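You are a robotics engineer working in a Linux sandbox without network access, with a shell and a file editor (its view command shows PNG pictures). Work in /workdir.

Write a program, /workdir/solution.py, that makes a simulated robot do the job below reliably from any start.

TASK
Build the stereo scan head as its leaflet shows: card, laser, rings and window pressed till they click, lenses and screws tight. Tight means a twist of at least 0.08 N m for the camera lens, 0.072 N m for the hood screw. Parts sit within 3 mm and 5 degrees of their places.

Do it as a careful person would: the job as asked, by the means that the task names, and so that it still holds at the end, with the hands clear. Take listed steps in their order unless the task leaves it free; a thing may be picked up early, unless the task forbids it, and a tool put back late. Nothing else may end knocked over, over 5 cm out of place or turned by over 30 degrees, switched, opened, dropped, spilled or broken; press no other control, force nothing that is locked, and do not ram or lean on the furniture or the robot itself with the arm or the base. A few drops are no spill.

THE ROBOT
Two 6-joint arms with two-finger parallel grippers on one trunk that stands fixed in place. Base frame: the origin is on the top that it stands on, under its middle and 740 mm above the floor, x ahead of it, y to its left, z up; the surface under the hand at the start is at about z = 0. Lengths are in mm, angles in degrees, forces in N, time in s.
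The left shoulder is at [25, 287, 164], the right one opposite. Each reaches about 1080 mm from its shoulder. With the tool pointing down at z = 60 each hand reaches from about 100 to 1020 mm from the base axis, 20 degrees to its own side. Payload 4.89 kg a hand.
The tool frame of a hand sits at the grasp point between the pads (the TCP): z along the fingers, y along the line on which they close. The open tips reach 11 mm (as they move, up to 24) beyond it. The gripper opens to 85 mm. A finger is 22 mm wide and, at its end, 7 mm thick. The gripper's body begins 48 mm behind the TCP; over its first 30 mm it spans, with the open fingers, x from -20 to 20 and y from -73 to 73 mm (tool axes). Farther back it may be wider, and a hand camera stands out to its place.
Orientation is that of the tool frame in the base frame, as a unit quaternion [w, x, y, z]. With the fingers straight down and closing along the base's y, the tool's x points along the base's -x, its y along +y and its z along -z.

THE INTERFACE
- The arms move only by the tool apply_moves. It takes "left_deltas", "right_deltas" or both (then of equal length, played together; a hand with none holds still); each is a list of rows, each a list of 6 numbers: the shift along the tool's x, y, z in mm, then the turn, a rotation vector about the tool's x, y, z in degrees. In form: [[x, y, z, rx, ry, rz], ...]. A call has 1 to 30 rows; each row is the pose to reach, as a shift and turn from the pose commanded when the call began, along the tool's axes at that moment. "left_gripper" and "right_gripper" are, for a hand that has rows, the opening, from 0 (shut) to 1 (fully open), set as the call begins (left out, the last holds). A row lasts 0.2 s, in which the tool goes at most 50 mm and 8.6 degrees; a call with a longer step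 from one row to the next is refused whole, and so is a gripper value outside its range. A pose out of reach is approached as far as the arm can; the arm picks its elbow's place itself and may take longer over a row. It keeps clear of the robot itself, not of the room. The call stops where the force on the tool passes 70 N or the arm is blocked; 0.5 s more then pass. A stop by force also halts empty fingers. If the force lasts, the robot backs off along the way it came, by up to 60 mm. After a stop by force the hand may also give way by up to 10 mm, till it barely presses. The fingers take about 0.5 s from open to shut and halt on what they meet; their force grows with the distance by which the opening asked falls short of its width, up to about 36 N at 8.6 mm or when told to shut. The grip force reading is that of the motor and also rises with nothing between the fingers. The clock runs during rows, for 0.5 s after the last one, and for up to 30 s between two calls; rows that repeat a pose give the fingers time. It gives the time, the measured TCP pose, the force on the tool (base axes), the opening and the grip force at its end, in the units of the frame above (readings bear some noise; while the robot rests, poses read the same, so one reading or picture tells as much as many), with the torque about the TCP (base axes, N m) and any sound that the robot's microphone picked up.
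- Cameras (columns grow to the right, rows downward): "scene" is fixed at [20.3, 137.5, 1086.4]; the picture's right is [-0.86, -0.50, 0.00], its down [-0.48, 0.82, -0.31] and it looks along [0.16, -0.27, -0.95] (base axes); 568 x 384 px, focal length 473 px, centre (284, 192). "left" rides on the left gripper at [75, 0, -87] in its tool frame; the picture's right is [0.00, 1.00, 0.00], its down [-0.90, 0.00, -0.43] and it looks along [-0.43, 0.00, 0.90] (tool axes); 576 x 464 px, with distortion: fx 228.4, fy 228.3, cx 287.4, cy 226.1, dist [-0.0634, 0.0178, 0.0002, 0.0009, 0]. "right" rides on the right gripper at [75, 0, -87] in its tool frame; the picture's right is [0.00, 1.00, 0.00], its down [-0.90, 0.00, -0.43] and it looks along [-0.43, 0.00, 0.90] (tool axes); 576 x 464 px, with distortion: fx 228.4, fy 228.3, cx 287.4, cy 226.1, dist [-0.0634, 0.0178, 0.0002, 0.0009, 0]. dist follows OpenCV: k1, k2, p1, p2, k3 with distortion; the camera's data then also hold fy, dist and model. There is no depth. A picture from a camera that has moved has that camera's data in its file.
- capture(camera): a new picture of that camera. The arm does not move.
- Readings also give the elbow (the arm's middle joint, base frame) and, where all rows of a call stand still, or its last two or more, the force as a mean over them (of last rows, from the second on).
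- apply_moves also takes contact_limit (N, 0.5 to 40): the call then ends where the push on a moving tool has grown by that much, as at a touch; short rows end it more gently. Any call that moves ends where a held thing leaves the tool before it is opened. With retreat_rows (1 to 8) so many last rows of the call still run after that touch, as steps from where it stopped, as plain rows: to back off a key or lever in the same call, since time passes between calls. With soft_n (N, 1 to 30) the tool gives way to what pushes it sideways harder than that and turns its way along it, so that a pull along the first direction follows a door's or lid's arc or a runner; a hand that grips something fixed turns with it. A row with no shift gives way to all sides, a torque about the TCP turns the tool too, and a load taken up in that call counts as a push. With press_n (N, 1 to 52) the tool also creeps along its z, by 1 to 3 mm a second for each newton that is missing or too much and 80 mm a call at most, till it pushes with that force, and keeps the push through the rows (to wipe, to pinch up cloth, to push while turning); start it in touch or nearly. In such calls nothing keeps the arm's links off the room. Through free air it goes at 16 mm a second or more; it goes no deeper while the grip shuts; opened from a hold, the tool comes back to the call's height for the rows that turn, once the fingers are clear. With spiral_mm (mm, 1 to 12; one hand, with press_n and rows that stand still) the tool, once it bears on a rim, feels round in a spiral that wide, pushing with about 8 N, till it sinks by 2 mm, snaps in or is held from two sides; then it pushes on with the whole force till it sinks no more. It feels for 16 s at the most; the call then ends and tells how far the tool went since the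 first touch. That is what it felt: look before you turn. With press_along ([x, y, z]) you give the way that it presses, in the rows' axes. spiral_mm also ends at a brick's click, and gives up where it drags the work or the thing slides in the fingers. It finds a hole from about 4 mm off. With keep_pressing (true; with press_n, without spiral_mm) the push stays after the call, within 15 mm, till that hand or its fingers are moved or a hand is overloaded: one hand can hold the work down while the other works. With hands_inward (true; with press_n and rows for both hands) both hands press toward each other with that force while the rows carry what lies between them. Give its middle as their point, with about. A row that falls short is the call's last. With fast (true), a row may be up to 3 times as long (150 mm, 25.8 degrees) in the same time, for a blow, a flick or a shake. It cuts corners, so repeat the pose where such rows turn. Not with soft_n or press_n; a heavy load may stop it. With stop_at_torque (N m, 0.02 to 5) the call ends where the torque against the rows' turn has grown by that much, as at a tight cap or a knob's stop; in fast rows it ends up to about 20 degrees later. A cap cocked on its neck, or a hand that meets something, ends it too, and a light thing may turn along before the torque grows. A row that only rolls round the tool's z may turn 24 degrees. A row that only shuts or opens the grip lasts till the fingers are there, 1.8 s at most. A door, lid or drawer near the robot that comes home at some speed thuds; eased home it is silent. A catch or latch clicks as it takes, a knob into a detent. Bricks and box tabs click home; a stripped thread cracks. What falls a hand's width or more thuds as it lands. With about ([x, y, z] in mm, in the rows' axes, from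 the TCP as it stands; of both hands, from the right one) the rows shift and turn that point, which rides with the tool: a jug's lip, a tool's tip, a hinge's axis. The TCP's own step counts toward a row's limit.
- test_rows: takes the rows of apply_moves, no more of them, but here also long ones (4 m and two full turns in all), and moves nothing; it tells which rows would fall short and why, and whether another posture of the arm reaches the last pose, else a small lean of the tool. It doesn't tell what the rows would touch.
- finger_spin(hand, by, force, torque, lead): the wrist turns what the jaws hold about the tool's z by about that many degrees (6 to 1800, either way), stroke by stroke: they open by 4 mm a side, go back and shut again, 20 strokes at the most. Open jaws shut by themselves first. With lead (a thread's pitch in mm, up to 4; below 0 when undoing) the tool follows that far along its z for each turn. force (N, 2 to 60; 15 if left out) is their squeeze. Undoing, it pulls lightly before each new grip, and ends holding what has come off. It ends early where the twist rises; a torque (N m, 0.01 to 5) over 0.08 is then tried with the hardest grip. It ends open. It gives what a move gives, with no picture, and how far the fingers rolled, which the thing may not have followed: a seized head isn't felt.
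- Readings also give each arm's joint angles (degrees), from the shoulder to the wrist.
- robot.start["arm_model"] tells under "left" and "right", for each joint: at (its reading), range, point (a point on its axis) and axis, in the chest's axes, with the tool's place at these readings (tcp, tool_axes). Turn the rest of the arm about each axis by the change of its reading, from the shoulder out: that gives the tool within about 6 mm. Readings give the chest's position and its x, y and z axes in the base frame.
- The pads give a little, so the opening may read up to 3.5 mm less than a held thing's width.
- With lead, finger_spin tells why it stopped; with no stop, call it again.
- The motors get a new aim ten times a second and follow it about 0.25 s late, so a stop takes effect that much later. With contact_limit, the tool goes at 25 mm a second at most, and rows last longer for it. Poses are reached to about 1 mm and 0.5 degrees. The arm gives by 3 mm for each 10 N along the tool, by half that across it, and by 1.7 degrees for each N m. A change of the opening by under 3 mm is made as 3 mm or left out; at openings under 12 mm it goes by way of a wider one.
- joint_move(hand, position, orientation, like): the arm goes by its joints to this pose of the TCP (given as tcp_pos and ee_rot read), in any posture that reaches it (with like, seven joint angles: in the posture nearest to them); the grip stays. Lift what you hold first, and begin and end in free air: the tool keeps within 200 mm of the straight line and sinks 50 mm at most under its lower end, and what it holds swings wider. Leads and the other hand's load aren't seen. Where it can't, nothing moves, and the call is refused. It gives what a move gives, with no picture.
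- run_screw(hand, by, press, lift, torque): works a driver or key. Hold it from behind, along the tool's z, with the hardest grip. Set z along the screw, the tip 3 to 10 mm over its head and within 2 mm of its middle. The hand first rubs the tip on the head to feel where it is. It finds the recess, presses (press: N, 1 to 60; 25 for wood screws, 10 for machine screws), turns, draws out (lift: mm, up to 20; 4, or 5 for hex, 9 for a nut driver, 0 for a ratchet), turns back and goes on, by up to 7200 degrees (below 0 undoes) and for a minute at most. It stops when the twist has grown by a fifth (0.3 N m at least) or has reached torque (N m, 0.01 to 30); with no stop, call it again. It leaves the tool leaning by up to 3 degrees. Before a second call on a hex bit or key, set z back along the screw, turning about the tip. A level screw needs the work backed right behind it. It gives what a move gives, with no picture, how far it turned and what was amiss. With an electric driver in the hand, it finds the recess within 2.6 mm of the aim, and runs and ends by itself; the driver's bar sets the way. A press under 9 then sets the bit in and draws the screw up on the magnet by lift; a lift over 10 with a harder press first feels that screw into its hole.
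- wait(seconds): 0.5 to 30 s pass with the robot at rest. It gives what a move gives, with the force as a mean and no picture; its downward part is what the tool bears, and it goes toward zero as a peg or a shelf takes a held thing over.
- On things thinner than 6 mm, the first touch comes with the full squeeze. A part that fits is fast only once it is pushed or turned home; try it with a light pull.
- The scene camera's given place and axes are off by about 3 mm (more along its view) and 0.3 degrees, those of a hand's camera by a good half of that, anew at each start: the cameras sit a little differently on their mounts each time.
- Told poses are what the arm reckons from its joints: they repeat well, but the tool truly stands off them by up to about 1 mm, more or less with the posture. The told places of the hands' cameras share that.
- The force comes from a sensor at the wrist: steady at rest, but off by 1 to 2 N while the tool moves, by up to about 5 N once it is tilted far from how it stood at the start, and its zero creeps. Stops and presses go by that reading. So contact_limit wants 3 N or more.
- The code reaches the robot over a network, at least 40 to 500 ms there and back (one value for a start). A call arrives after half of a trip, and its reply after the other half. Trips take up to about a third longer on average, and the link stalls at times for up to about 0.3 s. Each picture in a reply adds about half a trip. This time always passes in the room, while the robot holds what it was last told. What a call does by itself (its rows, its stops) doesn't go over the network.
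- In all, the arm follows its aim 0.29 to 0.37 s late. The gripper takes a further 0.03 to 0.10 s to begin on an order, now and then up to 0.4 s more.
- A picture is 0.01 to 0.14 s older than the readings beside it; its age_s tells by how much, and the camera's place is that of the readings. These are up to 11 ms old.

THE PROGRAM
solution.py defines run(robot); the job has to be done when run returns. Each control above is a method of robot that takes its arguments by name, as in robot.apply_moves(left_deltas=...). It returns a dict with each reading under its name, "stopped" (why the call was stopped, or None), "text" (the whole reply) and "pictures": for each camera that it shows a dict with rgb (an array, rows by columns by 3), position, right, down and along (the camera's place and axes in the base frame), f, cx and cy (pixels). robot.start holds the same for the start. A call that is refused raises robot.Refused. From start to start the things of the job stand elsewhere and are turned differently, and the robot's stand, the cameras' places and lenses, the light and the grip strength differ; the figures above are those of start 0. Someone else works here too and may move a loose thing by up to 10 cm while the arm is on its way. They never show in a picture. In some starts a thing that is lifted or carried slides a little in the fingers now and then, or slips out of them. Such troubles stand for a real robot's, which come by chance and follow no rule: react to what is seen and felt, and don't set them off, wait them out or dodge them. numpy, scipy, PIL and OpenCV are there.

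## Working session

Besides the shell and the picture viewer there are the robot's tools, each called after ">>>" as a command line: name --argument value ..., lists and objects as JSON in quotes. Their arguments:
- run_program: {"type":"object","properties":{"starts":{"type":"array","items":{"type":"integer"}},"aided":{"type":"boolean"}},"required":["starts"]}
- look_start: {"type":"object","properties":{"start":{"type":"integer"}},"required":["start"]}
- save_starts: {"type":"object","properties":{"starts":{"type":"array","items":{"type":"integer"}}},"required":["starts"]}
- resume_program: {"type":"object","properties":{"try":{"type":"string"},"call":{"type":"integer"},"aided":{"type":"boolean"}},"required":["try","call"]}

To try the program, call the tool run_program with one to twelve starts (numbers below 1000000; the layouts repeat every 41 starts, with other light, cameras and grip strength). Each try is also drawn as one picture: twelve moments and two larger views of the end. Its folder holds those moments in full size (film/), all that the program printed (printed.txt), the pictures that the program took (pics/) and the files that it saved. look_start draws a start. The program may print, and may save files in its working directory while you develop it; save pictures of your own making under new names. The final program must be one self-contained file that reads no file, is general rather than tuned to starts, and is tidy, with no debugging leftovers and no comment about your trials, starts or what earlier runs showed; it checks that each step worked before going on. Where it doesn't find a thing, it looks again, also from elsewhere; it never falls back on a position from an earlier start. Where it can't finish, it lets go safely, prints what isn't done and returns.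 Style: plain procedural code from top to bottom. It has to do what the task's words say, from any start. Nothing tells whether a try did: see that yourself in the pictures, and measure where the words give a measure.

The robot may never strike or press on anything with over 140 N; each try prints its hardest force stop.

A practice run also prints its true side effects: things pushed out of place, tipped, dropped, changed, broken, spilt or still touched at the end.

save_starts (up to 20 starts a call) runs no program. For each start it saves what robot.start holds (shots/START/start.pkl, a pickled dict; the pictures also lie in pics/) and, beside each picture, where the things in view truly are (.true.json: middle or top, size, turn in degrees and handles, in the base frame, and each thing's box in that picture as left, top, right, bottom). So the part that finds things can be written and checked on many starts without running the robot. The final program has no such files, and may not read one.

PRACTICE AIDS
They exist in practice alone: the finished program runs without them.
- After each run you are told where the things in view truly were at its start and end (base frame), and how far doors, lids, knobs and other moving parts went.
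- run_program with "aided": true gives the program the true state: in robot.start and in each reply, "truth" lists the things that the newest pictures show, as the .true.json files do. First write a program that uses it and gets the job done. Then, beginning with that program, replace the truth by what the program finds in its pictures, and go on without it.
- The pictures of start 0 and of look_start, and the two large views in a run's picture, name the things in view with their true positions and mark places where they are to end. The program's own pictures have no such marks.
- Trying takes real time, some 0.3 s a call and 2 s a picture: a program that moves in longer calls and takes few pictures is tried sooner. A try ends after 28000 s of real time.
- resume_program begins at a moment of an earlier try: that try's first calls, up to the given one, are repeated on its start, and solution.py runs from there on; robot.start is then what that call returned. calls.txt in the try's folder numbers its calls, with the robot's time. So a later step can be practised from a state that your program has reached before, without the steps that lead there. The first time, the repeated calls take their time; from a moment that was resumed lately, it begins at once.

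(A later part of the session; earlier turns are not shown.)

```bash
cd /workdir; cat src/e_finding.py src/f_clutter.py
```

```text
# ---------------------------------------------------------------- finding things by shape and colour

COLOURS = ("red", "copper", "yellow", "blue", "green", "dark", "hole", "grey", "slate", "steel", "metal", "light", "open")


def ramp(value, low, high):
    return np.clip((value - low) / (high - low), 0, 1)


def colours_of(shot):
    """How well each pixel fits each of COLOURS (0 to 1)."""
    if "colours" not in shot:
        red, green, blue, coolness = cv2.split(shot["layers"][:LOWEST_ROW] / FULL["int16"])
        light, top = (red + green + blue) / 3, np.maximum(np.maximum(red, green), blue) + 0.08
        warm, sallow, cool = (red - green) / top, (green - blue) / top, (blue - red) / top
        hues = [ramp(warm, 0.25, 0.4) * ramp(sallow, 0.18, 0.08), ramp(warm, 0.14, 0.24) * ramp(sallow, 0.06, 0.15),
                ramp(sallow, 0.2, 0.35) * ramp(warm, 0.32, 0.2) * ramp(cool, -0.15, -0.3), ramp(cool, 0.33, 0.48),
                ramp(warm, -0.12, -0.27) * ramp(sallow, 0.02, 0.13)]
        plain = 1 - np.maximum.reduce(hues)
        around = cv2.blur(cv2.morphologyEx(cv2.blur(coolness, (3, 3)), cv2.MORPH_OPEN, np.ones((21, 21))), (9, 9))
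        steel = ramp(coolness - np.maximum(around, -0.04), 0.025, 0.09) * ramp(light, 0.15, 0.3)
        tones = [ramp(light, 0.45, 0.3) * plain, ramp(light, 0.65, 0.4),
                 ramp(light, 0.1, 0.2) * ramp(light, 0.9, 0.78) * ramp(cool, -0.01, 0.06) * plain,
                 ramp(coolness, 0.05, 0.11) * ramp(light, 0.2, 0.3) * plain,
                 steel * plain, ramp(light, 0.25, 0.45) * plain, ramp(light, 0.55, 0.72) * plain,
                 ramp(light, 0.25, 0.45) * np.maximum(ramp(cool, 0.08, 0.03), ramp(light, 0.8, 0.9)) * (1 - hues[1])]
        shot["colours"] = [np.uint8(255 * fit + 0.5) for fit in hues + tones]
    return shot["colours"]


def swatches(model):
    """Points on and round a thing that tell it in a picture: place, normal, colour and group.

    The groups below zero form a halo just outside the body, where the bench should show.
    """
    if "swatches" not in model:
        solids = model["solids"]
        low = np.min([solid["middle"] - solid["half"] for solid in solids], 0) - 6
        high = np.max([solid["middle"] + solid["half"] for solid in solids], 0) + 6
        cloud = np.random.default_rng(0).uniform(low, high, (60000, 3))

        def depth(points):
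            return np.min([distance_to(solid, points) for solid in solids], 0)

        cloud = cloud[np.abs(depth(cloud) - 3) < 3]
        normals = unit(np.stack([depth(cloud + 0.01 * axis) - depth(cloud) for axis in np.eye(3)], 1))
        skin = cloud - depth(cloud)[:, None] * normals
        group = np.argmin([distance_to(solid, cloud) for solid in solids], 0)
        names = np.array([str(solid["colour"]) for solid in solids], "U8")[group]
        names[(np.abs(normals[:, 2]) > 0.01) & (np.abs(normals[:, 2]) < 0.99)] = "None"
        for index, mark in enumerate(model.get("marks", ())):
            inside = distance_to(dict(mark, half=mark["half"] + (0, 0, 99)), skin)
            level = (normals[:, 2] * np.sign(mark["half"][2]) > 0.9) & (np.abs(skin[:, 2] - mark["middle"][2] - mark["half"][2]) < 0.5)
            names[level & (inside < 1)] = "None"
            well = level & (inside < -0.4 * mark["half"][0])
            names[well], group[well] = mark["colour"], len(solids) + index
        rows = []
        for index in np.unique(group):
            mine = np.flatnonzero((group == index) & np.isin(names, COLOURS))[:60 if index < len(solids) else 12]
            rows.append(np.c_[skin[mine] - 0.8 * normals[mine], normals[mine],
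                              [COLOURS.index(name) for name in names[mine]], [index] * len(mine)])
        if model["body"]:
            sides = np.c_[normals, -normals].argmax(1)
            for side in range(6):
                mine = np.flatnonzero(sides == side)[:24]
                rows.append(np.c_[skin[mine] + 3.5 * normals[mine], normals[mine],
                                  [COLOURS.index(model["body"])] * len(mine), [-1 - side] * len(mine)])
        model["swatches"] = np.vstack(rows)
    return model["swatches"]


def likeness(model, poses, shots, strictness=2.0, screens=(), amid=False):
    """How well the pictures show the thing in each of these poses (0 to 1).

    The higher the strictness, the more a single patch of the wrong colour counts. Amid other things, no bench
    need show round it.
    """
    marks, poses = swatches(model), np.asarray(poses)
    colour, group = marks[:, 6].astype(int), marks[:, 7].astype(int)
    members, halo = (group[:, None] == np.unique(group)).astype(float), group < 0
    points = marks[:, :3] @ np.swapaxes(poses[:, :3, :3], 1, 2) + poses[:, None, :3, 3]
    normals = marks[:, 3:6] @ np.swapaxes(poses[:, :3, :3], 1, 2)
    found, seen = 0.0, 0.0
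    for shot in shots:
        facing = (unit(camera(shot)[:3, 3] - points) * normals).sum(-1)
        pixels = project(shot, points)
        weight = np.where(halo, ramp(np.abs(facing), 0.45, 0.25), ramp(facing, 0.15, 0.6))
        weight *= sample(unhidden(shot), pixels)
        if screens:
            weight *= halo | in_view(shot, points.reshape(-1, 3), screens).reshape(weight.shape)
        fits = np.empty(weight.shape)
        for index in np.unique(colour):
            fits[:, colour == index] = sample(colours_of(shot)[index], pixels[:, colour == index])
        if halo.any():
            fits[:, halo] = (1 - fits[:, halo]) * (0.5 + 0.5 * np.maximum(sample(colours_of(shot)[-1], pixels[:, halo]), amid))
        found += (weight * fits) @ members
        seen += weight @ members
    say = np.minimum(seen / (3 * len(shots)), 1)
    badness = (say * (0.1 + 0.9 * found / (seen + 1e-6)) ** -strictness).sum(1) / (say.sum(1) + 1e-6)
    return ramp(say.sum(1), 0.5, 2) / (badness + 1e-6) ** (1 / strictness)


def best_shots(shots, point, count=4, aslant=0.0):
    """The pictures of one hand that show this point nearest, from about that far (mm) off its plumb line."""
    merit = []
    for shot in shots:
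        way = camera(shot)[:3, 3] - point
        seen = sample(unhidden(shot), project(shot, np.array([[point]])))[0, 0]
        merit.append(seen / np.hypot(1.5 * (np.hypot(*way[:2]) - aslant), way[2]))
    hand = shots[int(np.argmax(merit))]["hand"]
    ranked = [i for i in np.argsort(merit)[::-1] if merit[i] > 0.62 * max(merit) > 0]
    return [shots[i] for i in ranked if shots[i]["hand"] == hand][:count]


def blobs(shots, colour, height, radius, zone, others):
    """Middles of the blobs of that colour and size in the zone (x0, x1, y0, y1), beside the others; the clearest first."""
    step = 1.5 if radius < 8 else 2.0
    grid = np.mgrid[zone[0]:zone[1]:step, zone[2]:zone[3]:step, height:height + 0.5][..., 0].transpose(1, 2, 0)
    found, seen = 0.0, 1e-4
    for shot in shots:
        pixels = project(shot, grid)
        weight = sample(unhidden(shot), pixels) * unit(camera(shot)[:3, 3] - grid)[..., 2] ** 6
        found, seen = found + weight * sample(colours_of(shot)[COLOURS.index(colour)], pixels), seen + weight
    plan_view = np.float32(found / seen)
    for other in others:
        balls = balls_of(MODELS[other["kind"]])
        for (x, y, _), size in zip(carry(other["pose"], balls[:, :3]) - grid[0, 0], balls[:, 3]):
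            cv2.circle(plan_view, (round(y / step), round(x / step)), round((size + 2) / step), 0, -1)
    inner, outer = (cv2.GaussianBlur(plan_view, (0, 0), share * radius / step) for share in (0.7, 1.5))
    peaks = (inner - outer == cv2.dilate(inner - outer, np.ones((int(2 * radius / step) + 1,) * 2))) & (inner - outer > 0.04)
    return grid[peaks][np.argsort((outer - inner)[peaks])]


def at_rest(places, rest):
    """Poses of a thing that lies in this way at these places (x, y, yaw)."""
    cosine, sine = np.cos(np.radians(places[:, 2])), np.sin(np.radians(places[:, 2]))
    ground = np.tile(np.eye(4), (len(places), 1, 1))
    ground[:, 0, 0], ground[:, 0, 1], ground[:, 1, 0], ground[:, 1, 1] = cosine, -sine, sine, cosine
    ground[:, :2, 3] = places[:, :2]
    return ground @ rest


def climb(model, rest, place, shots, steps, turning):
    """The pose near place (x, y, yaw) in which the thing is most like its pictures."""
    swing = np.degrees(1 / max(np.abs(swatches(model)[:, :3] - middle_of(model)).max(), 10))
    moves = np.array(list(itertools.product((0, -1, 1), (0, -1, 1), (0, -swing, swing) if turning else (0,))))
    for step in steps:
        for _ in range(5):
            scores = likeness(model, at_rest(place + step * moves, rest), shots, 0.3)
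            place = place + step * moves[scores.argmax()]
            if scores.argmax() == 0:
                break
    return at_rest(place[None], rest)[0], scores.max()


def judge(model, pose, shots, screens=(), reaches=(6, 4, 2.5, 2), tipping=0, amid=False):
    """Refine a thing's pose by its edges, and score how well it fits (0 to 1). With tipping it may rise and tilt."""
    centre = carry(pose, middle_of(model))
    turning = model.get("period") != 0 or abs(pose[2, 2]) < 0.99
    slack = (3, 3, 3 * tipping, 6 * tipping, 6 * tipping, 6 * turning)
    refined, share, _ = fit(model, pose, shots, slack, shift(*centre), reaches, screens)
    alike = likeness(model, [refined], shots, screens=screens, amid=amid)[0]
    weight = model.get("by edges", 0.5)
    return {"pose": refined, "alike": alike, "share": share, "score": alike ** (1 - weight) * share ** weight}


def seeds(model, shots, zone, others, rise=0):
    """Spots, apart from the others, where the thing's key colour shows, and its heading if that is plain."""
    colour, height, radius, *span = model["key"]
    spots = [spot for spot in blobs(shots, colour, height + rise, radius, zone, others) if not covered(spot[None], others)][:20]
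    if not span:
        return [(spot, None) for spot in spots]
    return [((a + b) / 2, heading(a - b)) for a, b in itertools.permutations(spots, 2)
            if abs(np.linalg.norm(a - b) - span[0]) < 12]


def sightings(kind, shots, zone, rests, others=()):
    """Where the pictures seem to show a thing of this kind, apart from the others; the best first."""
    model, found = MODELS[kind], []
    _, _, radius, *span = model["key"]
    spread = np.linspace(-1, 1, 3 if span or radius < 30 else 7) * max(radius / 2.5, 3)
    for (spot, bearing), rest in itertools.product(seeds(model, shots, zone, others), rests):
        views = best_shots(shots, spot, *model.get("views", (3,)))
        period = model.get("period", 360) if abs(rest[2, 2]) > 0.9 else 360
        yaws = [bearing] if span else np.arange(0, max(period, 1), 18 if radius < 30 else 10)
        places = np.array(list(itertools.product(spot[0] + spread, spot[1] + spread, yaws)))
        scores = likeness(model, at_rest(places, rest), views, 0.3).reshape(-1, len(yaws)) if views else np.zeros((1, 1))
        by_yaw = scores.max(0)
        peaks = np.flatnonzero((by_yaw >= np.maximum(np.roll(by_yaw, 1), np.roll(by_yaw, -1))) & (by_yaw > 0.3))
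        for index in peaks[np.argsort(-by_yaw[peaks])][:4]:
            start = places[scores[:, index].argmax() * len(yaws) + index]
            pose, alike = climb(model, rest, start, views, (3.0, 1.0), period > 0)
            if alike > 0.5:
                sighting = judge(model, pose, views, screens_of(others))
                if 0.4 < sighting["score"] < 0.7:
                    again = judge(model, sighting["pose"], views, screens_of(others), (8, 5, 3, 2))
                    sighting = max(sighting, again, key=lambda result: result["score"])
                found.append(dict(sighting, kind=kind, state="loose"))
    return sorted(found, key=lambda sighting: -sighting["score"])


def shaken(model, poses, reach, swing):
    """Each pose shifted (mm) and turned (degrees) at random by about so much, and kept above the bench."""
    middle, balls, result = middle_of(model), balls_of(model), poses.copy()
    turns = Rotation.from_rotvec(chance.normal(size=(len(poses), 3)) * swing, degrees=True)
    result[:, :3, :3] = poses[:, :3, :3] @ turns.as_matrix()
    result[:, :3, 3] += (poses - result)[:, :3, :3] @ middle + chance.normal(size=(len(poses), 3)) * reach
    result[:, 2, 3] = np.maximum(result[:, 2, 3], (balls[:, 3] - result[:, 2, :3] @ balls[:, :3].T).max(1))
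    return result


def tumble(model, start, shots, swing):
    """The few poses near start, turned by about swing (about its axes), in which a thing is most like its pictures."""
    middle = middle_of(model)
    way = np.mean([camera(shot)[:3, 3] for shot in shots], 0) - carry(start, middle)
    poses = np.tile(start, (1500 if np.min(swing) else 400, 1, 1))
    poses[:, :3, 3] += np.outer(chance.uniform(-25, 25, len(poses)) / way[2], way)
    poses, leaders = shaken(model, poses, model["key"][2] / 4, swing), []
    axes = [2] if model.get("period") == 0 else [0, 2]
    for pose in poses[np.argsort(-likeness(model, poses, shots, 0.3, amid=True))[:150]]:
        if all((pose * other)[:3, axes].sum(0).min() < 0.9 or np.abs(pose - other)[:3, 3].max() > 10 for other in leaders):
            leaders.append(pose)
    leaders, lever = leaders[:8 if np.min(swing) else 3], np.abs(swatches(model)[:, :3] - middle).max(0)
    pace = np.degrees(1 / np.hypot(np.roll(lever, 1), np.roll(lever, 2))) * (np.array(swing) > 0)
    for reach in (4, 3, 3, 2, 2, 1.5, 1, 1):
        broods = shaken(model, np.repeat(leaders, 40, 0), reach * np.array([0.7, 0.7, 1.2]), reach * pace)
        broods[::40] = leaders
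        scores = likeness(model, broods, shots, 0.3, amid=True).reshape(-1, 40)
        leaders = broods[scores.argmax(1) + 40 * np.arange(len(scores))]
    return leaders[scores.max(1) > max(0.55, 0.85 * scores.max())]


def play_under(thing, others):
    """How far a thing is from touching the bench or one of the others; below zero where it would be in them."""
    balls = balls_of(MODELS[thing["kind"]])
    points = carry(thing["pose"], balls[:, :3])
    free = [distance_to(solid, carry(inverse(pose), points)) for pose, solids in screens_of(others) for solid in solids]
    return (np.min([points[:, 2], *free], 0) - balls[:, 3]).min()


def strays(kind, shots, zone, others):
    """Sightings of a thing in any attitude: it may be leaning on the others or lying on top of them."""
    model, found, screens = MODELS[kind], [], screens_of(others)
    alike = [other for other in others if MODELS[other["kind"]]["key"][0] == model["key"][0]]
    spots = []
    for rise, masked in ((5, others), (15, alike), (40, alike)):
        spots += [(spot, bearing) for spot, bearing in seeds(model, shots, zone, masked, rise)[:4]
                  if bearing is not None or all(np.linalg.norm((spot - tried) * (1, 1, 0.3)) > 6 for tried, _ in spots)]
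    for spot, bearing in spots:
        views = best_shots(shots, spot)
        attitudes = [(rest, 180 * (np.abs(rest[2, :3]) > 0.9)) for rest in model["rests"] if bearing is None]
        attitudes.append((turn(z=bearing or 0), 180 if bearing is None else (25, 7, 3)))
        for attitude, swing in attitudes if len(views) > 1 else ():
            for pose in tumble(model, frame(spot, attitude[:3, :3]) @ shift(*-middle_of(model)), views, swing):
                sighting = dict(judge(model, pose, views, screens, tipping=1, amid=True), kind=kind, state="loose")
                tilt, rise = off_rest(sighting)
                if tilt < 6 and rise < 5:
                    sighting.update(judge(model, settled(kind, sighting["pose"]), views, screens, amid=True))
                else:
                    sighting["score"] *= 0.9 + 0.05 * ramp(tilt, 10, 4)
                gap = play_under(sighting, others)
                found.append(dict(sighting, score=sighting["score"] * ramp(gap, -9, -3) * ramp(gap, 50, 3), stray=True))
    return sorted(found, key=lambda sighting: -sighting["score"])


def screens_of(others):
    return [(pose_of(thing), MODELS[thing["kind"]]["solids"]) for thing in others]


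def covered(points, others):
    """Whether one of the points lies within the outline of one of these things, seen from above."""
    column = np.vstack([points * (1, 1, 0) + height * UP for height in (4, 9, 15, 25)])
    return any(distance_to(solid, carry(inverse(pose), column)).min() < 2.5
               for pose, solids in screens_of(others) for solid in solids)


def mottling(kind, pose, shots):
    """By how much the pictures vary more than a plain face would, where the thing should be patterned."""
    (lines, plain), total = PATTERNS[kind], 0.0
    for shot, (line, normal) in itertools.product(shots, lines):
        points = carry(pose, line)
        facing = unit(camera(shot)[:3, 3] - points.mean(0)) @ pose[:3, :3] @ normal
        tones = sample(shot["layers"], project(shot, points[None]))[0, :, :3].mean(1)
        total += ramp(facing, 0.25, 0.6) * in_view(shot, points).all() * (np.abs(np.diff(tones)).mean() / (tones.mean() + 0.05) - plain)
    return total


def right_way_up(kind, pose, shots):
    """Of the poses that give a thing this outline, the one that its pattern bears out."""
    middle = middle_of(MODELS[kind])
    twins = [pose @ shift(*middle) @ turn(x=flip) @ turn(z=spin) @ shift(*-middle)
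             for flip in (0, 180) for spin in ((0, 90) if kind == "sink" else (0,))]
    return max(twins, key=lambda twin: mottling(kind, twin, shots)) if kind in PATTERNS else pose


# ---------------------------------------------------------------- everything else on the bench

CELL, CORNER, CELLS = 6.0, np.array([-150.0, -960.0, 0.0]), (180, 320, 70)


def depth_points(first, second):
    """Points on textured surfaces above the bench, from two pictures taken side by side."""
    baseline = camera(second)[:3, 3] - camera(first)[:3, 3]
    if baseline @ camera(first)[:3, 0] < 0:
        return depth_points(second, first)
    right = unit(baseline)
    down = unit(np.cross(camera(first)[:3, 2], right))
    rows, columns = np.mgrid[-235:125, -390:310]
    ways = np.stack([columns / 228, rows / 228, np.ones(rows.shape)], -1) @ [right, down, np.cross(right, down)]
    views, usable = [], []
    for shot in (first, second):
        pixels = project(shot, camera(shot)[:3, 3] + 100 * ways)
        views.append(np.uint8(np.clip(200 * sample(shot["layers"], pixels)[..., :3], 0, 255)))
        usable.append(cv2.erode(sample(unhidden(shot), pixels), np.ones((7, 7))) > 0.5)
    matcher = cv2.StereoSGBM_create(0, 80, 5, 500, 2400, 1, 31, 12, 60, 1)
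    disparity = matcher.compute(*views) / 16
    partner = np.take_along_axis(usable[1], np.clip(columns + 390 - disparity.astype(int), 0, 699), 1)
    texture = np.abs(cv2.Sobel(views[0], cv2.CV_32F, 1, 0)).max(2) > 40
    good = usable[0] & partner & texture & (disparity > 14)
    points = camera(first)[:3, 3] + ways[good] * (228 * np.linalg.norm(baseline) / disparity[good, None])
    points = points[points[:, 2] > 13]
    for centres, radii in first["arms"]:
        for centre, radius in zip(centres[0], radii):
            points = points[np.linalg.norm(points - centre, axis=1) > radius + 25]
    return points


def map_clutter():
    """Turn the points that belong to no known thing into a field of distances."""
    points = bench["points"]
    for pose, solids in screens_of(standing()) + [(np.eye(4), TRUNK)]:
        for solid in solids:
            points = points[distance_to(solid, carry(inverse(pose), points)) > 14]
    bench["points"] = points
    cells = np.floor((points - CORNER) / CELL).astype(int)
    counts = np.zeros(CELLS, np.float32)
    np.add.at(counts, tuple(cells[((cells >= 0) & (cells < CELLS)).all(1)].T), 1)
    firm = (counts > 0) & (ndimage.uniform_filter(counts, 3) > 0.9)
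    patches = ndimage.label(firm.any(2), np.ones((3, 3)))[0]
    area, tall = (np.bincount(patches.ravel(), firm[..., low:].any(2).ravel()) for low in (0, 8))
    firm &= ((area > 30) | (tall > 2))[patches][..., None]      # small low patches are mismatched shadows
    squares = np.stack([cv2.distanceTransform(np.uint8(~firm[..., level:].any(2)), cv2.DIST_L2, 0).clip(0, 40) ** 2
                        for level in range(CELLS[2])])
    for level in range(CELLS[2] - 1, 0, -1):
        squares[level] = (squares[:level + 1] + np.arange(level, -1, -1, np.float32)[:, None, None] ** 2).min(0)
    bench["clutter"] = np.moveaxis(CELL * (np.sqrt(squares) - 0.5), 0, 2)


def clutter_distance(points):
    cells = np.moveaxis((points - CORNER) / CELL - 0.5, -1, 0)
    return ndimage.map_coordinates(bench["clutter"], cells, order=1, mode="constant", cval=200)
```

```bash
cd /workdir; cat src/g_survey.py
```

```text
# ---------------------------------------------------------------- taking stock

BENCH, MIDDLE = (-40, 660, -560, 360), np.array([320.0, -80.0, 0.0])
EASIEST_FIRST = "chassis hood holder driver card module laser window ring lens sink screw".split()
# Where each hand's camera looks the bench over: x, y, z and its lean towards the far side.
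OUTLOOKS = {"left": [(290, 150, 390, 35), (380, 200, 300, 0), (380, 0, 300, 0), (240, 0, 300, 0),
                     (110, 0, 300, 0), (100, 200, 300, 0), (240, 200, 300, 0)],
            "right": [(290, -300, 390, 35), (380, -380, 300, 0), (380, -190, 300, 0), (240, -190, 300, 0),
                      (100, -190, 300, 0), (240, -380, 300, 0)]}


def survey(robot, scatter):
    """Pairs of pictures from all over the bench, taken up to scatter (mm) beside the outlooks."""
    pairs = []
    for hand in HANDS:
        set_grip(robot, hand, 9)
        for x, y, z, lean in OUTLOOKS[hand]:
            first = fingers_down((x, y, z) + chance.uniform(-scatter, scatter, 3) * (1, 1, 0), 0) @ turn(y=-lean) @ shift(-75, 0, 87)
            second = first @ shift(y=45 if hand == "right" else -45)
            if room(hand, [first, second], 9) > 10:
                travel(robot, hand, first)
                pairs.append([snap(robot, hand)])
                glide(robot, hand, second, 200)
                pairs[-1].append(snap(robot, hand))
        park(robot, hand)
    return pairs


def viewpoints(hand, point, height, count, aside=0):
    """Free poses that show the point to the hand's camera, from headings as far apart as may be."""
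    poses = [fingers_down((point[0], point[1], height), yaw) @ shift(-30, aside) for yaw in range(-180, 180, 20)]
    poses = [pose for pose in poses if room(hand, [pose], opening(hand), held[hand]) > 15]
    poses.sort(key=lambda pose: solve_arm(hand, pose)[5])
    if len(poses) > count:
        poses = [poses[int((i + 0.5) * len(poses) / count)] for i in range(count)]
    return poses[::-1] if joints(hand)[5] > 0 else poses


def calibrate(robot, hand, targets, shots):
    """Find how the camera sits on its mount, by looking at one thing from all sides."""
    for target in targets:
        poses = viewpoints(hand, target["pose"][:3, 3], 95, 4)
        if len(poses) < 4 or np.ptp([solve_arm(hand, pose)[5] for pose in poses]) < 120:
            continue
        views = best_shots([shot for shot in shots if shot["hand"] == hand], target["pose"][:3, 3], 3)
        for pose in poses:
            travel(robot, hand, pose)
            views.append(snap(robot, hand))
        _, share, _ = fit(MODELS[target["kind"]], target["pose"], views, (4, 4, 0, 0, 0, 2),
                          reaches=(10, 7, 4, 3, 2, 2), calibrate=True)
        note("calibrated", hand, target["kind"], round(share, 2), untwist(mount[hand]))
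        if share > 0.45:
            return
        mount[hand] = np.eye(4)


def recognise(kind, shots, zone, doubt=0.0, near=False):
    """Add the things of this kind that the pictures show and that are not yet accounted for.

    Only a kind that has been upset may lie in any way; unless seen from near by, it then counts as just glimpsed.
    """
    model, others, upset = MODELS[kind], standing(), kind in bench["upset"]
    found = sightings(kind, shots, zone, model["rests"][:None if upset else 1], others)
    if kind == "card":
        found = [sighting for sighting in found if sighting["pose"][2, 2] < 0.9] + cards_in_holder(shots)
    if upset and (near or max([sighting["score"] for sighting in found], default=0) < 0.8):
        found += strays(kind, shots, zone, others)
    for sighting in found:
        spots = carry(sighting["pose"], balls_of(model)[:, :3])
        if not near and settled(kind, sighting["pose"])[2, 2] != model["rests"][0][2, 2]:
            sighting["score"] *= 0.93
        if clutter_distance(spots * (1, 1, 0) + 78 * UP).min() < 12 and not near:
            sighting["score"] *= 0.6
        sighting["score"] *= 0.87 ** sum(name == kind and np.linalg.norm(spots.mean(0) - spot) < 18
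                                         for name, spot in bench["mirages"])
    for sighting in sorted(found, key=lambda sighting: -sighting["score"]):
        wanted = model["count"] > sum(thing["kind"] == kind for thing in things)
        if not wanted or sighting["score"] <= model.get("sure", 0.6) - doubt:
            break
        beside = [other for other in standing() if other is not sighting.get("holder")]
        if play_under(sighting, beside) > -6 if "stray" in sighting else not covered(core_of(sighting), beside):
            pose = right_way_up(kind, sighting["pose"], shots) if near else sighting["pose"]
            things.append(dict(sighting, pose=pose, glimpsed=upset and not near and "holder" not in sighting))
            note("found", kind, sighting["score"], pose[:3, 3], pose[:3, 2], near, off_rest(things[-1]))


def core_of(thing):
    """Points along the middle of a thing."""
    model = MODELS[thing["kind"]]
    return carry(thing["pose"], (balls_of(model)[:, :3] + middle_of(model)) / 2)


def cards_in_holder(shots):
    """The ways in which the card may stand in the holder's slot, with their scores."""
    found = []
    for holder in [thing for thing in things if thing["kind"] == "holder"]:
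        views = best_shots(shots, holder["pose"][:3, 3], *MODELS["card"]["views"])
        for first, second in itertools.product((0, 180), repeat=2) if views else ():
            pose = holder["pose"] @ turn(z=first) @ shift(0, -24.6, 4) @ turn(z=second)
            sighting = judge(MODELS["card"], pose, views, screens_of([holder]), amid=True)
            found.append(dict(sighting, kind="card", state="loose", pose=pose, holder=holder))
    return found


def take_stock(robot):
    """Look the whole bench over: find the head, the loose things and whatever else stands about."""
    first_time = bench["clutter"] is None
    pairs = survey(robot, 0 if first_time else 45)
    shots = [shot for pair in pairs for shot in pair if shot["tool"][2, 2] < -0.95]
    things[:] = [thing for thing in things if thing["state"] != "loose" or thing.get("misfit") and not thing.get("astray")]
    bench.update(points=np.vstack([depth_points(*pair) for pair in pairs]), fixtures=[])
    if first_time:
        map_clutter()
        targets = []
        for kind in ("chassis", "ring"):
            found = sightings(kind, shots[::2], BENCH, MODELS[kind]["rests"][:1])
            targets += sorted(found, key=lambda sighting: -sighting["share"])[:MODELS[kind]["count"]]
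        for hand in HANDS:
            calibrate(robot, hand, [target for target in targets if target["share"] > 0.4], shots)
        bench["points"] = np.vstack([depth_points(*pair) for pair in pairs])
    elif fitted():
        find_head(best_shots(shots, head_pose()[:3, 3], 6))
    map_clutter()
    for doubt, kind in itertools.product((0.0, 0.13), EASIEST_FIRST):
        if MODELS[kind]["count"] > sum(thing["kind"] == kind for thing in things):
            recognise(kind, shots, BENCH, doubt)
    map_clutter()


def look_round(robot, point, count=3, near=False):
    """Pictures of the bench round a point, by the hand that gets the better views; from near by they are aslant."""
    options = []
    stations = [(0.0, point[2] + 95, 100), (0.0, point[2] + 95, -100), (0.1, point[2] + 135, 90)] if near else []
    for hand, (pull, height, aside) in itertools.product(HANDS, stations + [(0.0, 170, 0), (0.25, 170, 0), (0.5, 190, 0)]):
        poses = viewpoints(hand, point + pull * (MIDDLE - point), height, count, aside)
        merit = len(poses) - 4 * pull - 0.8 * (held[hand] is not None) - np.linalg.norm(tool(hand)[:3, 3] - point) / 2000
        if poses:
            merit += near * (np.ptp([solve_arm(hand, pose)[5] for pose in poses]) / 100 + 1.5 * (aside != 0))
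            options.append((merit, hand, poses))
    if not options:
        raise Trouble("no hand gets a view of the place")
    _, hand, poses = max(options, key=lambda option: option[0])
    if held[hand] is None:
        set_grip(robot, hand, 9)
    shots = []
    for pose in poses:
        travel(robot, hand, pose)
        shots.append(snap(robot, hand))
    return shots


def seek(robot, thing):
    """Look for a thing round its last place, or from near by at one that has just been glimpsed."""
    kind, near = thing["kind"], bool(thing.get("glimpsed"))
    point = carry(thing["pose"], middle_of(MODELS[kind]))
    shots = look_round(robot, point, 3 + near, near)
    forget(thing)
    if fitted() and np.linalg.norm(head_pose()[:3, 3] - point) < 200:
        track_head(shots)
    reach = 240 if not near else 130 if len(MODELS[kind]["key"]) > 3 else 70
    zone = (point[0] - reach, point[0] + reach, point[1] - reach, point[1] + reach)
    if kind == "card" and not near:
        holders = [other for other in things if other["kind"] == "holder"]
        for holder in holders:
            forget(holder)
        recognise("holder", shots, zone)
        things.extend(holders if all(other["kind"] != "holder" for other in things) else ())
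    count = len(things)
    for doubt in (0.0, 0.13):
        if len(things) == count:
            recognise(kind, shots, zone, doubt, near)
    if near and len(things) == count:
        bench["mirages"].append((kind, point))
    map_clutter()


# ---------------------------------------------------------------- keeping track of the head

EDGED = ("chassis", "sink", "laser", "module", "hood", "ring")     # the parts whose edges mark the head


def fitted():
    return sorted([thing for thing in things if thing["state"] == "fitted"], key=lambda thing: thing["rank"])


def head_pose():
    return fitted()[0]["pose"]


def add_to_head(thing, seat):
    """Count the thing as part of the head, and rebuild the model of what the head looks like."""
    thing.update(pose=head_pose() @ seat if fitted() else thing["pose"], rank=thing.get("rank", len(fitted())))
    thing.update(state="fitted", seat=seat)
    parts, kinds = fitted(), [part["kind"] for part in fitted()]
    model = {"solids": [], "marks": [], "body": None if "hood" in kinds else "grey"}
    for part in parts[kinds.index("hood") if "hood" in kinds else 0:]:
        place = part["seat"][:3, 3]
        model["marks"] = [mark for mark in model["marks"] if np.linalg.norm((mark["middle"] - place)[:2]) > 1]
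        for key in ("solids", "marks"):
            model[key] += [dict(solid, middle=solid["middle"] + place, edged=solid["edged"] and part["kind"] in EDGED)
                           for solid in MODELS[part["kind"]].get(key, ())]
    if "hood" in kinds:
        model["solids"][0] = block(234, 58, 0, LEDGE + HOOD_TOP, "light", corner=2)
    MODELS["head"] = model


def track_head(shots, guesses=()):
    """Follow the head by its edges, from its last pose or the guesses. Tells whether it was there."""
    results = []
    for guess in [head_pose(), *guesses]:
        pose, share, count = fit(MODELS["head"], guess, shots, (3, 3, 0, 0, 0, 2), reaches=(7, 4, 2.5, 2),
                                 screens=shots[0]["load"] if len(shots) == 1 else ())
        results.append((share * (count > 60) + 0.06 * (not results), pose))
        if results[-1][0] > 0.9:
            break
    share, pose = max(results, key=lambda result: result[0])
    note("head", share, len(results), count, untwist(inverse(head_pose()) @ pose))
    if share > 0.6:
        for part in fitted():
            part["pose"] = pose @ part["seat"]
    return share > 0.6


def find_head(shots):
    """Search the pictures for the head, within a hand's length of its last pose."""
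    model, (x, y), yaw = MODELS["head"], head_pose()[:2, 3], heading(head_pose()[:3, 0])
    offsets, best = np.arange(-110, 111, 10), []
    for swing in range(-64, 65, 8):
        places = np.array(list(itertools.product(x + offsets, y + offsets, [yaw + swing])))
        scores = likeness(model, at_rest(places, shift()), shots[:3], 0.3)
        best.append((scores.max(), *places[scores.argmax()]))
    guesses = [climb(model, shift(), np.array(place[1:]), shots[:3], (3.0, 1.0), True)[0] for place in sorted(best)[-4:]]
    return track_head(shots, [guess @ shift(x=along) for guess in guesses[::-1] for along in (0, -6, 6)])


def see_head(robot, shot):
    """Update the head's pose from this picture; if it is not there, look for it."""
    nearby = [head_pose() @ shift(x, y) for x, y in ((5, 0), (-5, 0), (0, 6), (0, -6), (11, 0), (-11, 0))]
    if not track_head([shot], nearby):
        if not find_head(look_round(robot, head_pose()[:3, 3])):
            raise Trouble("the head is not where it was")
        map_clutter()
```

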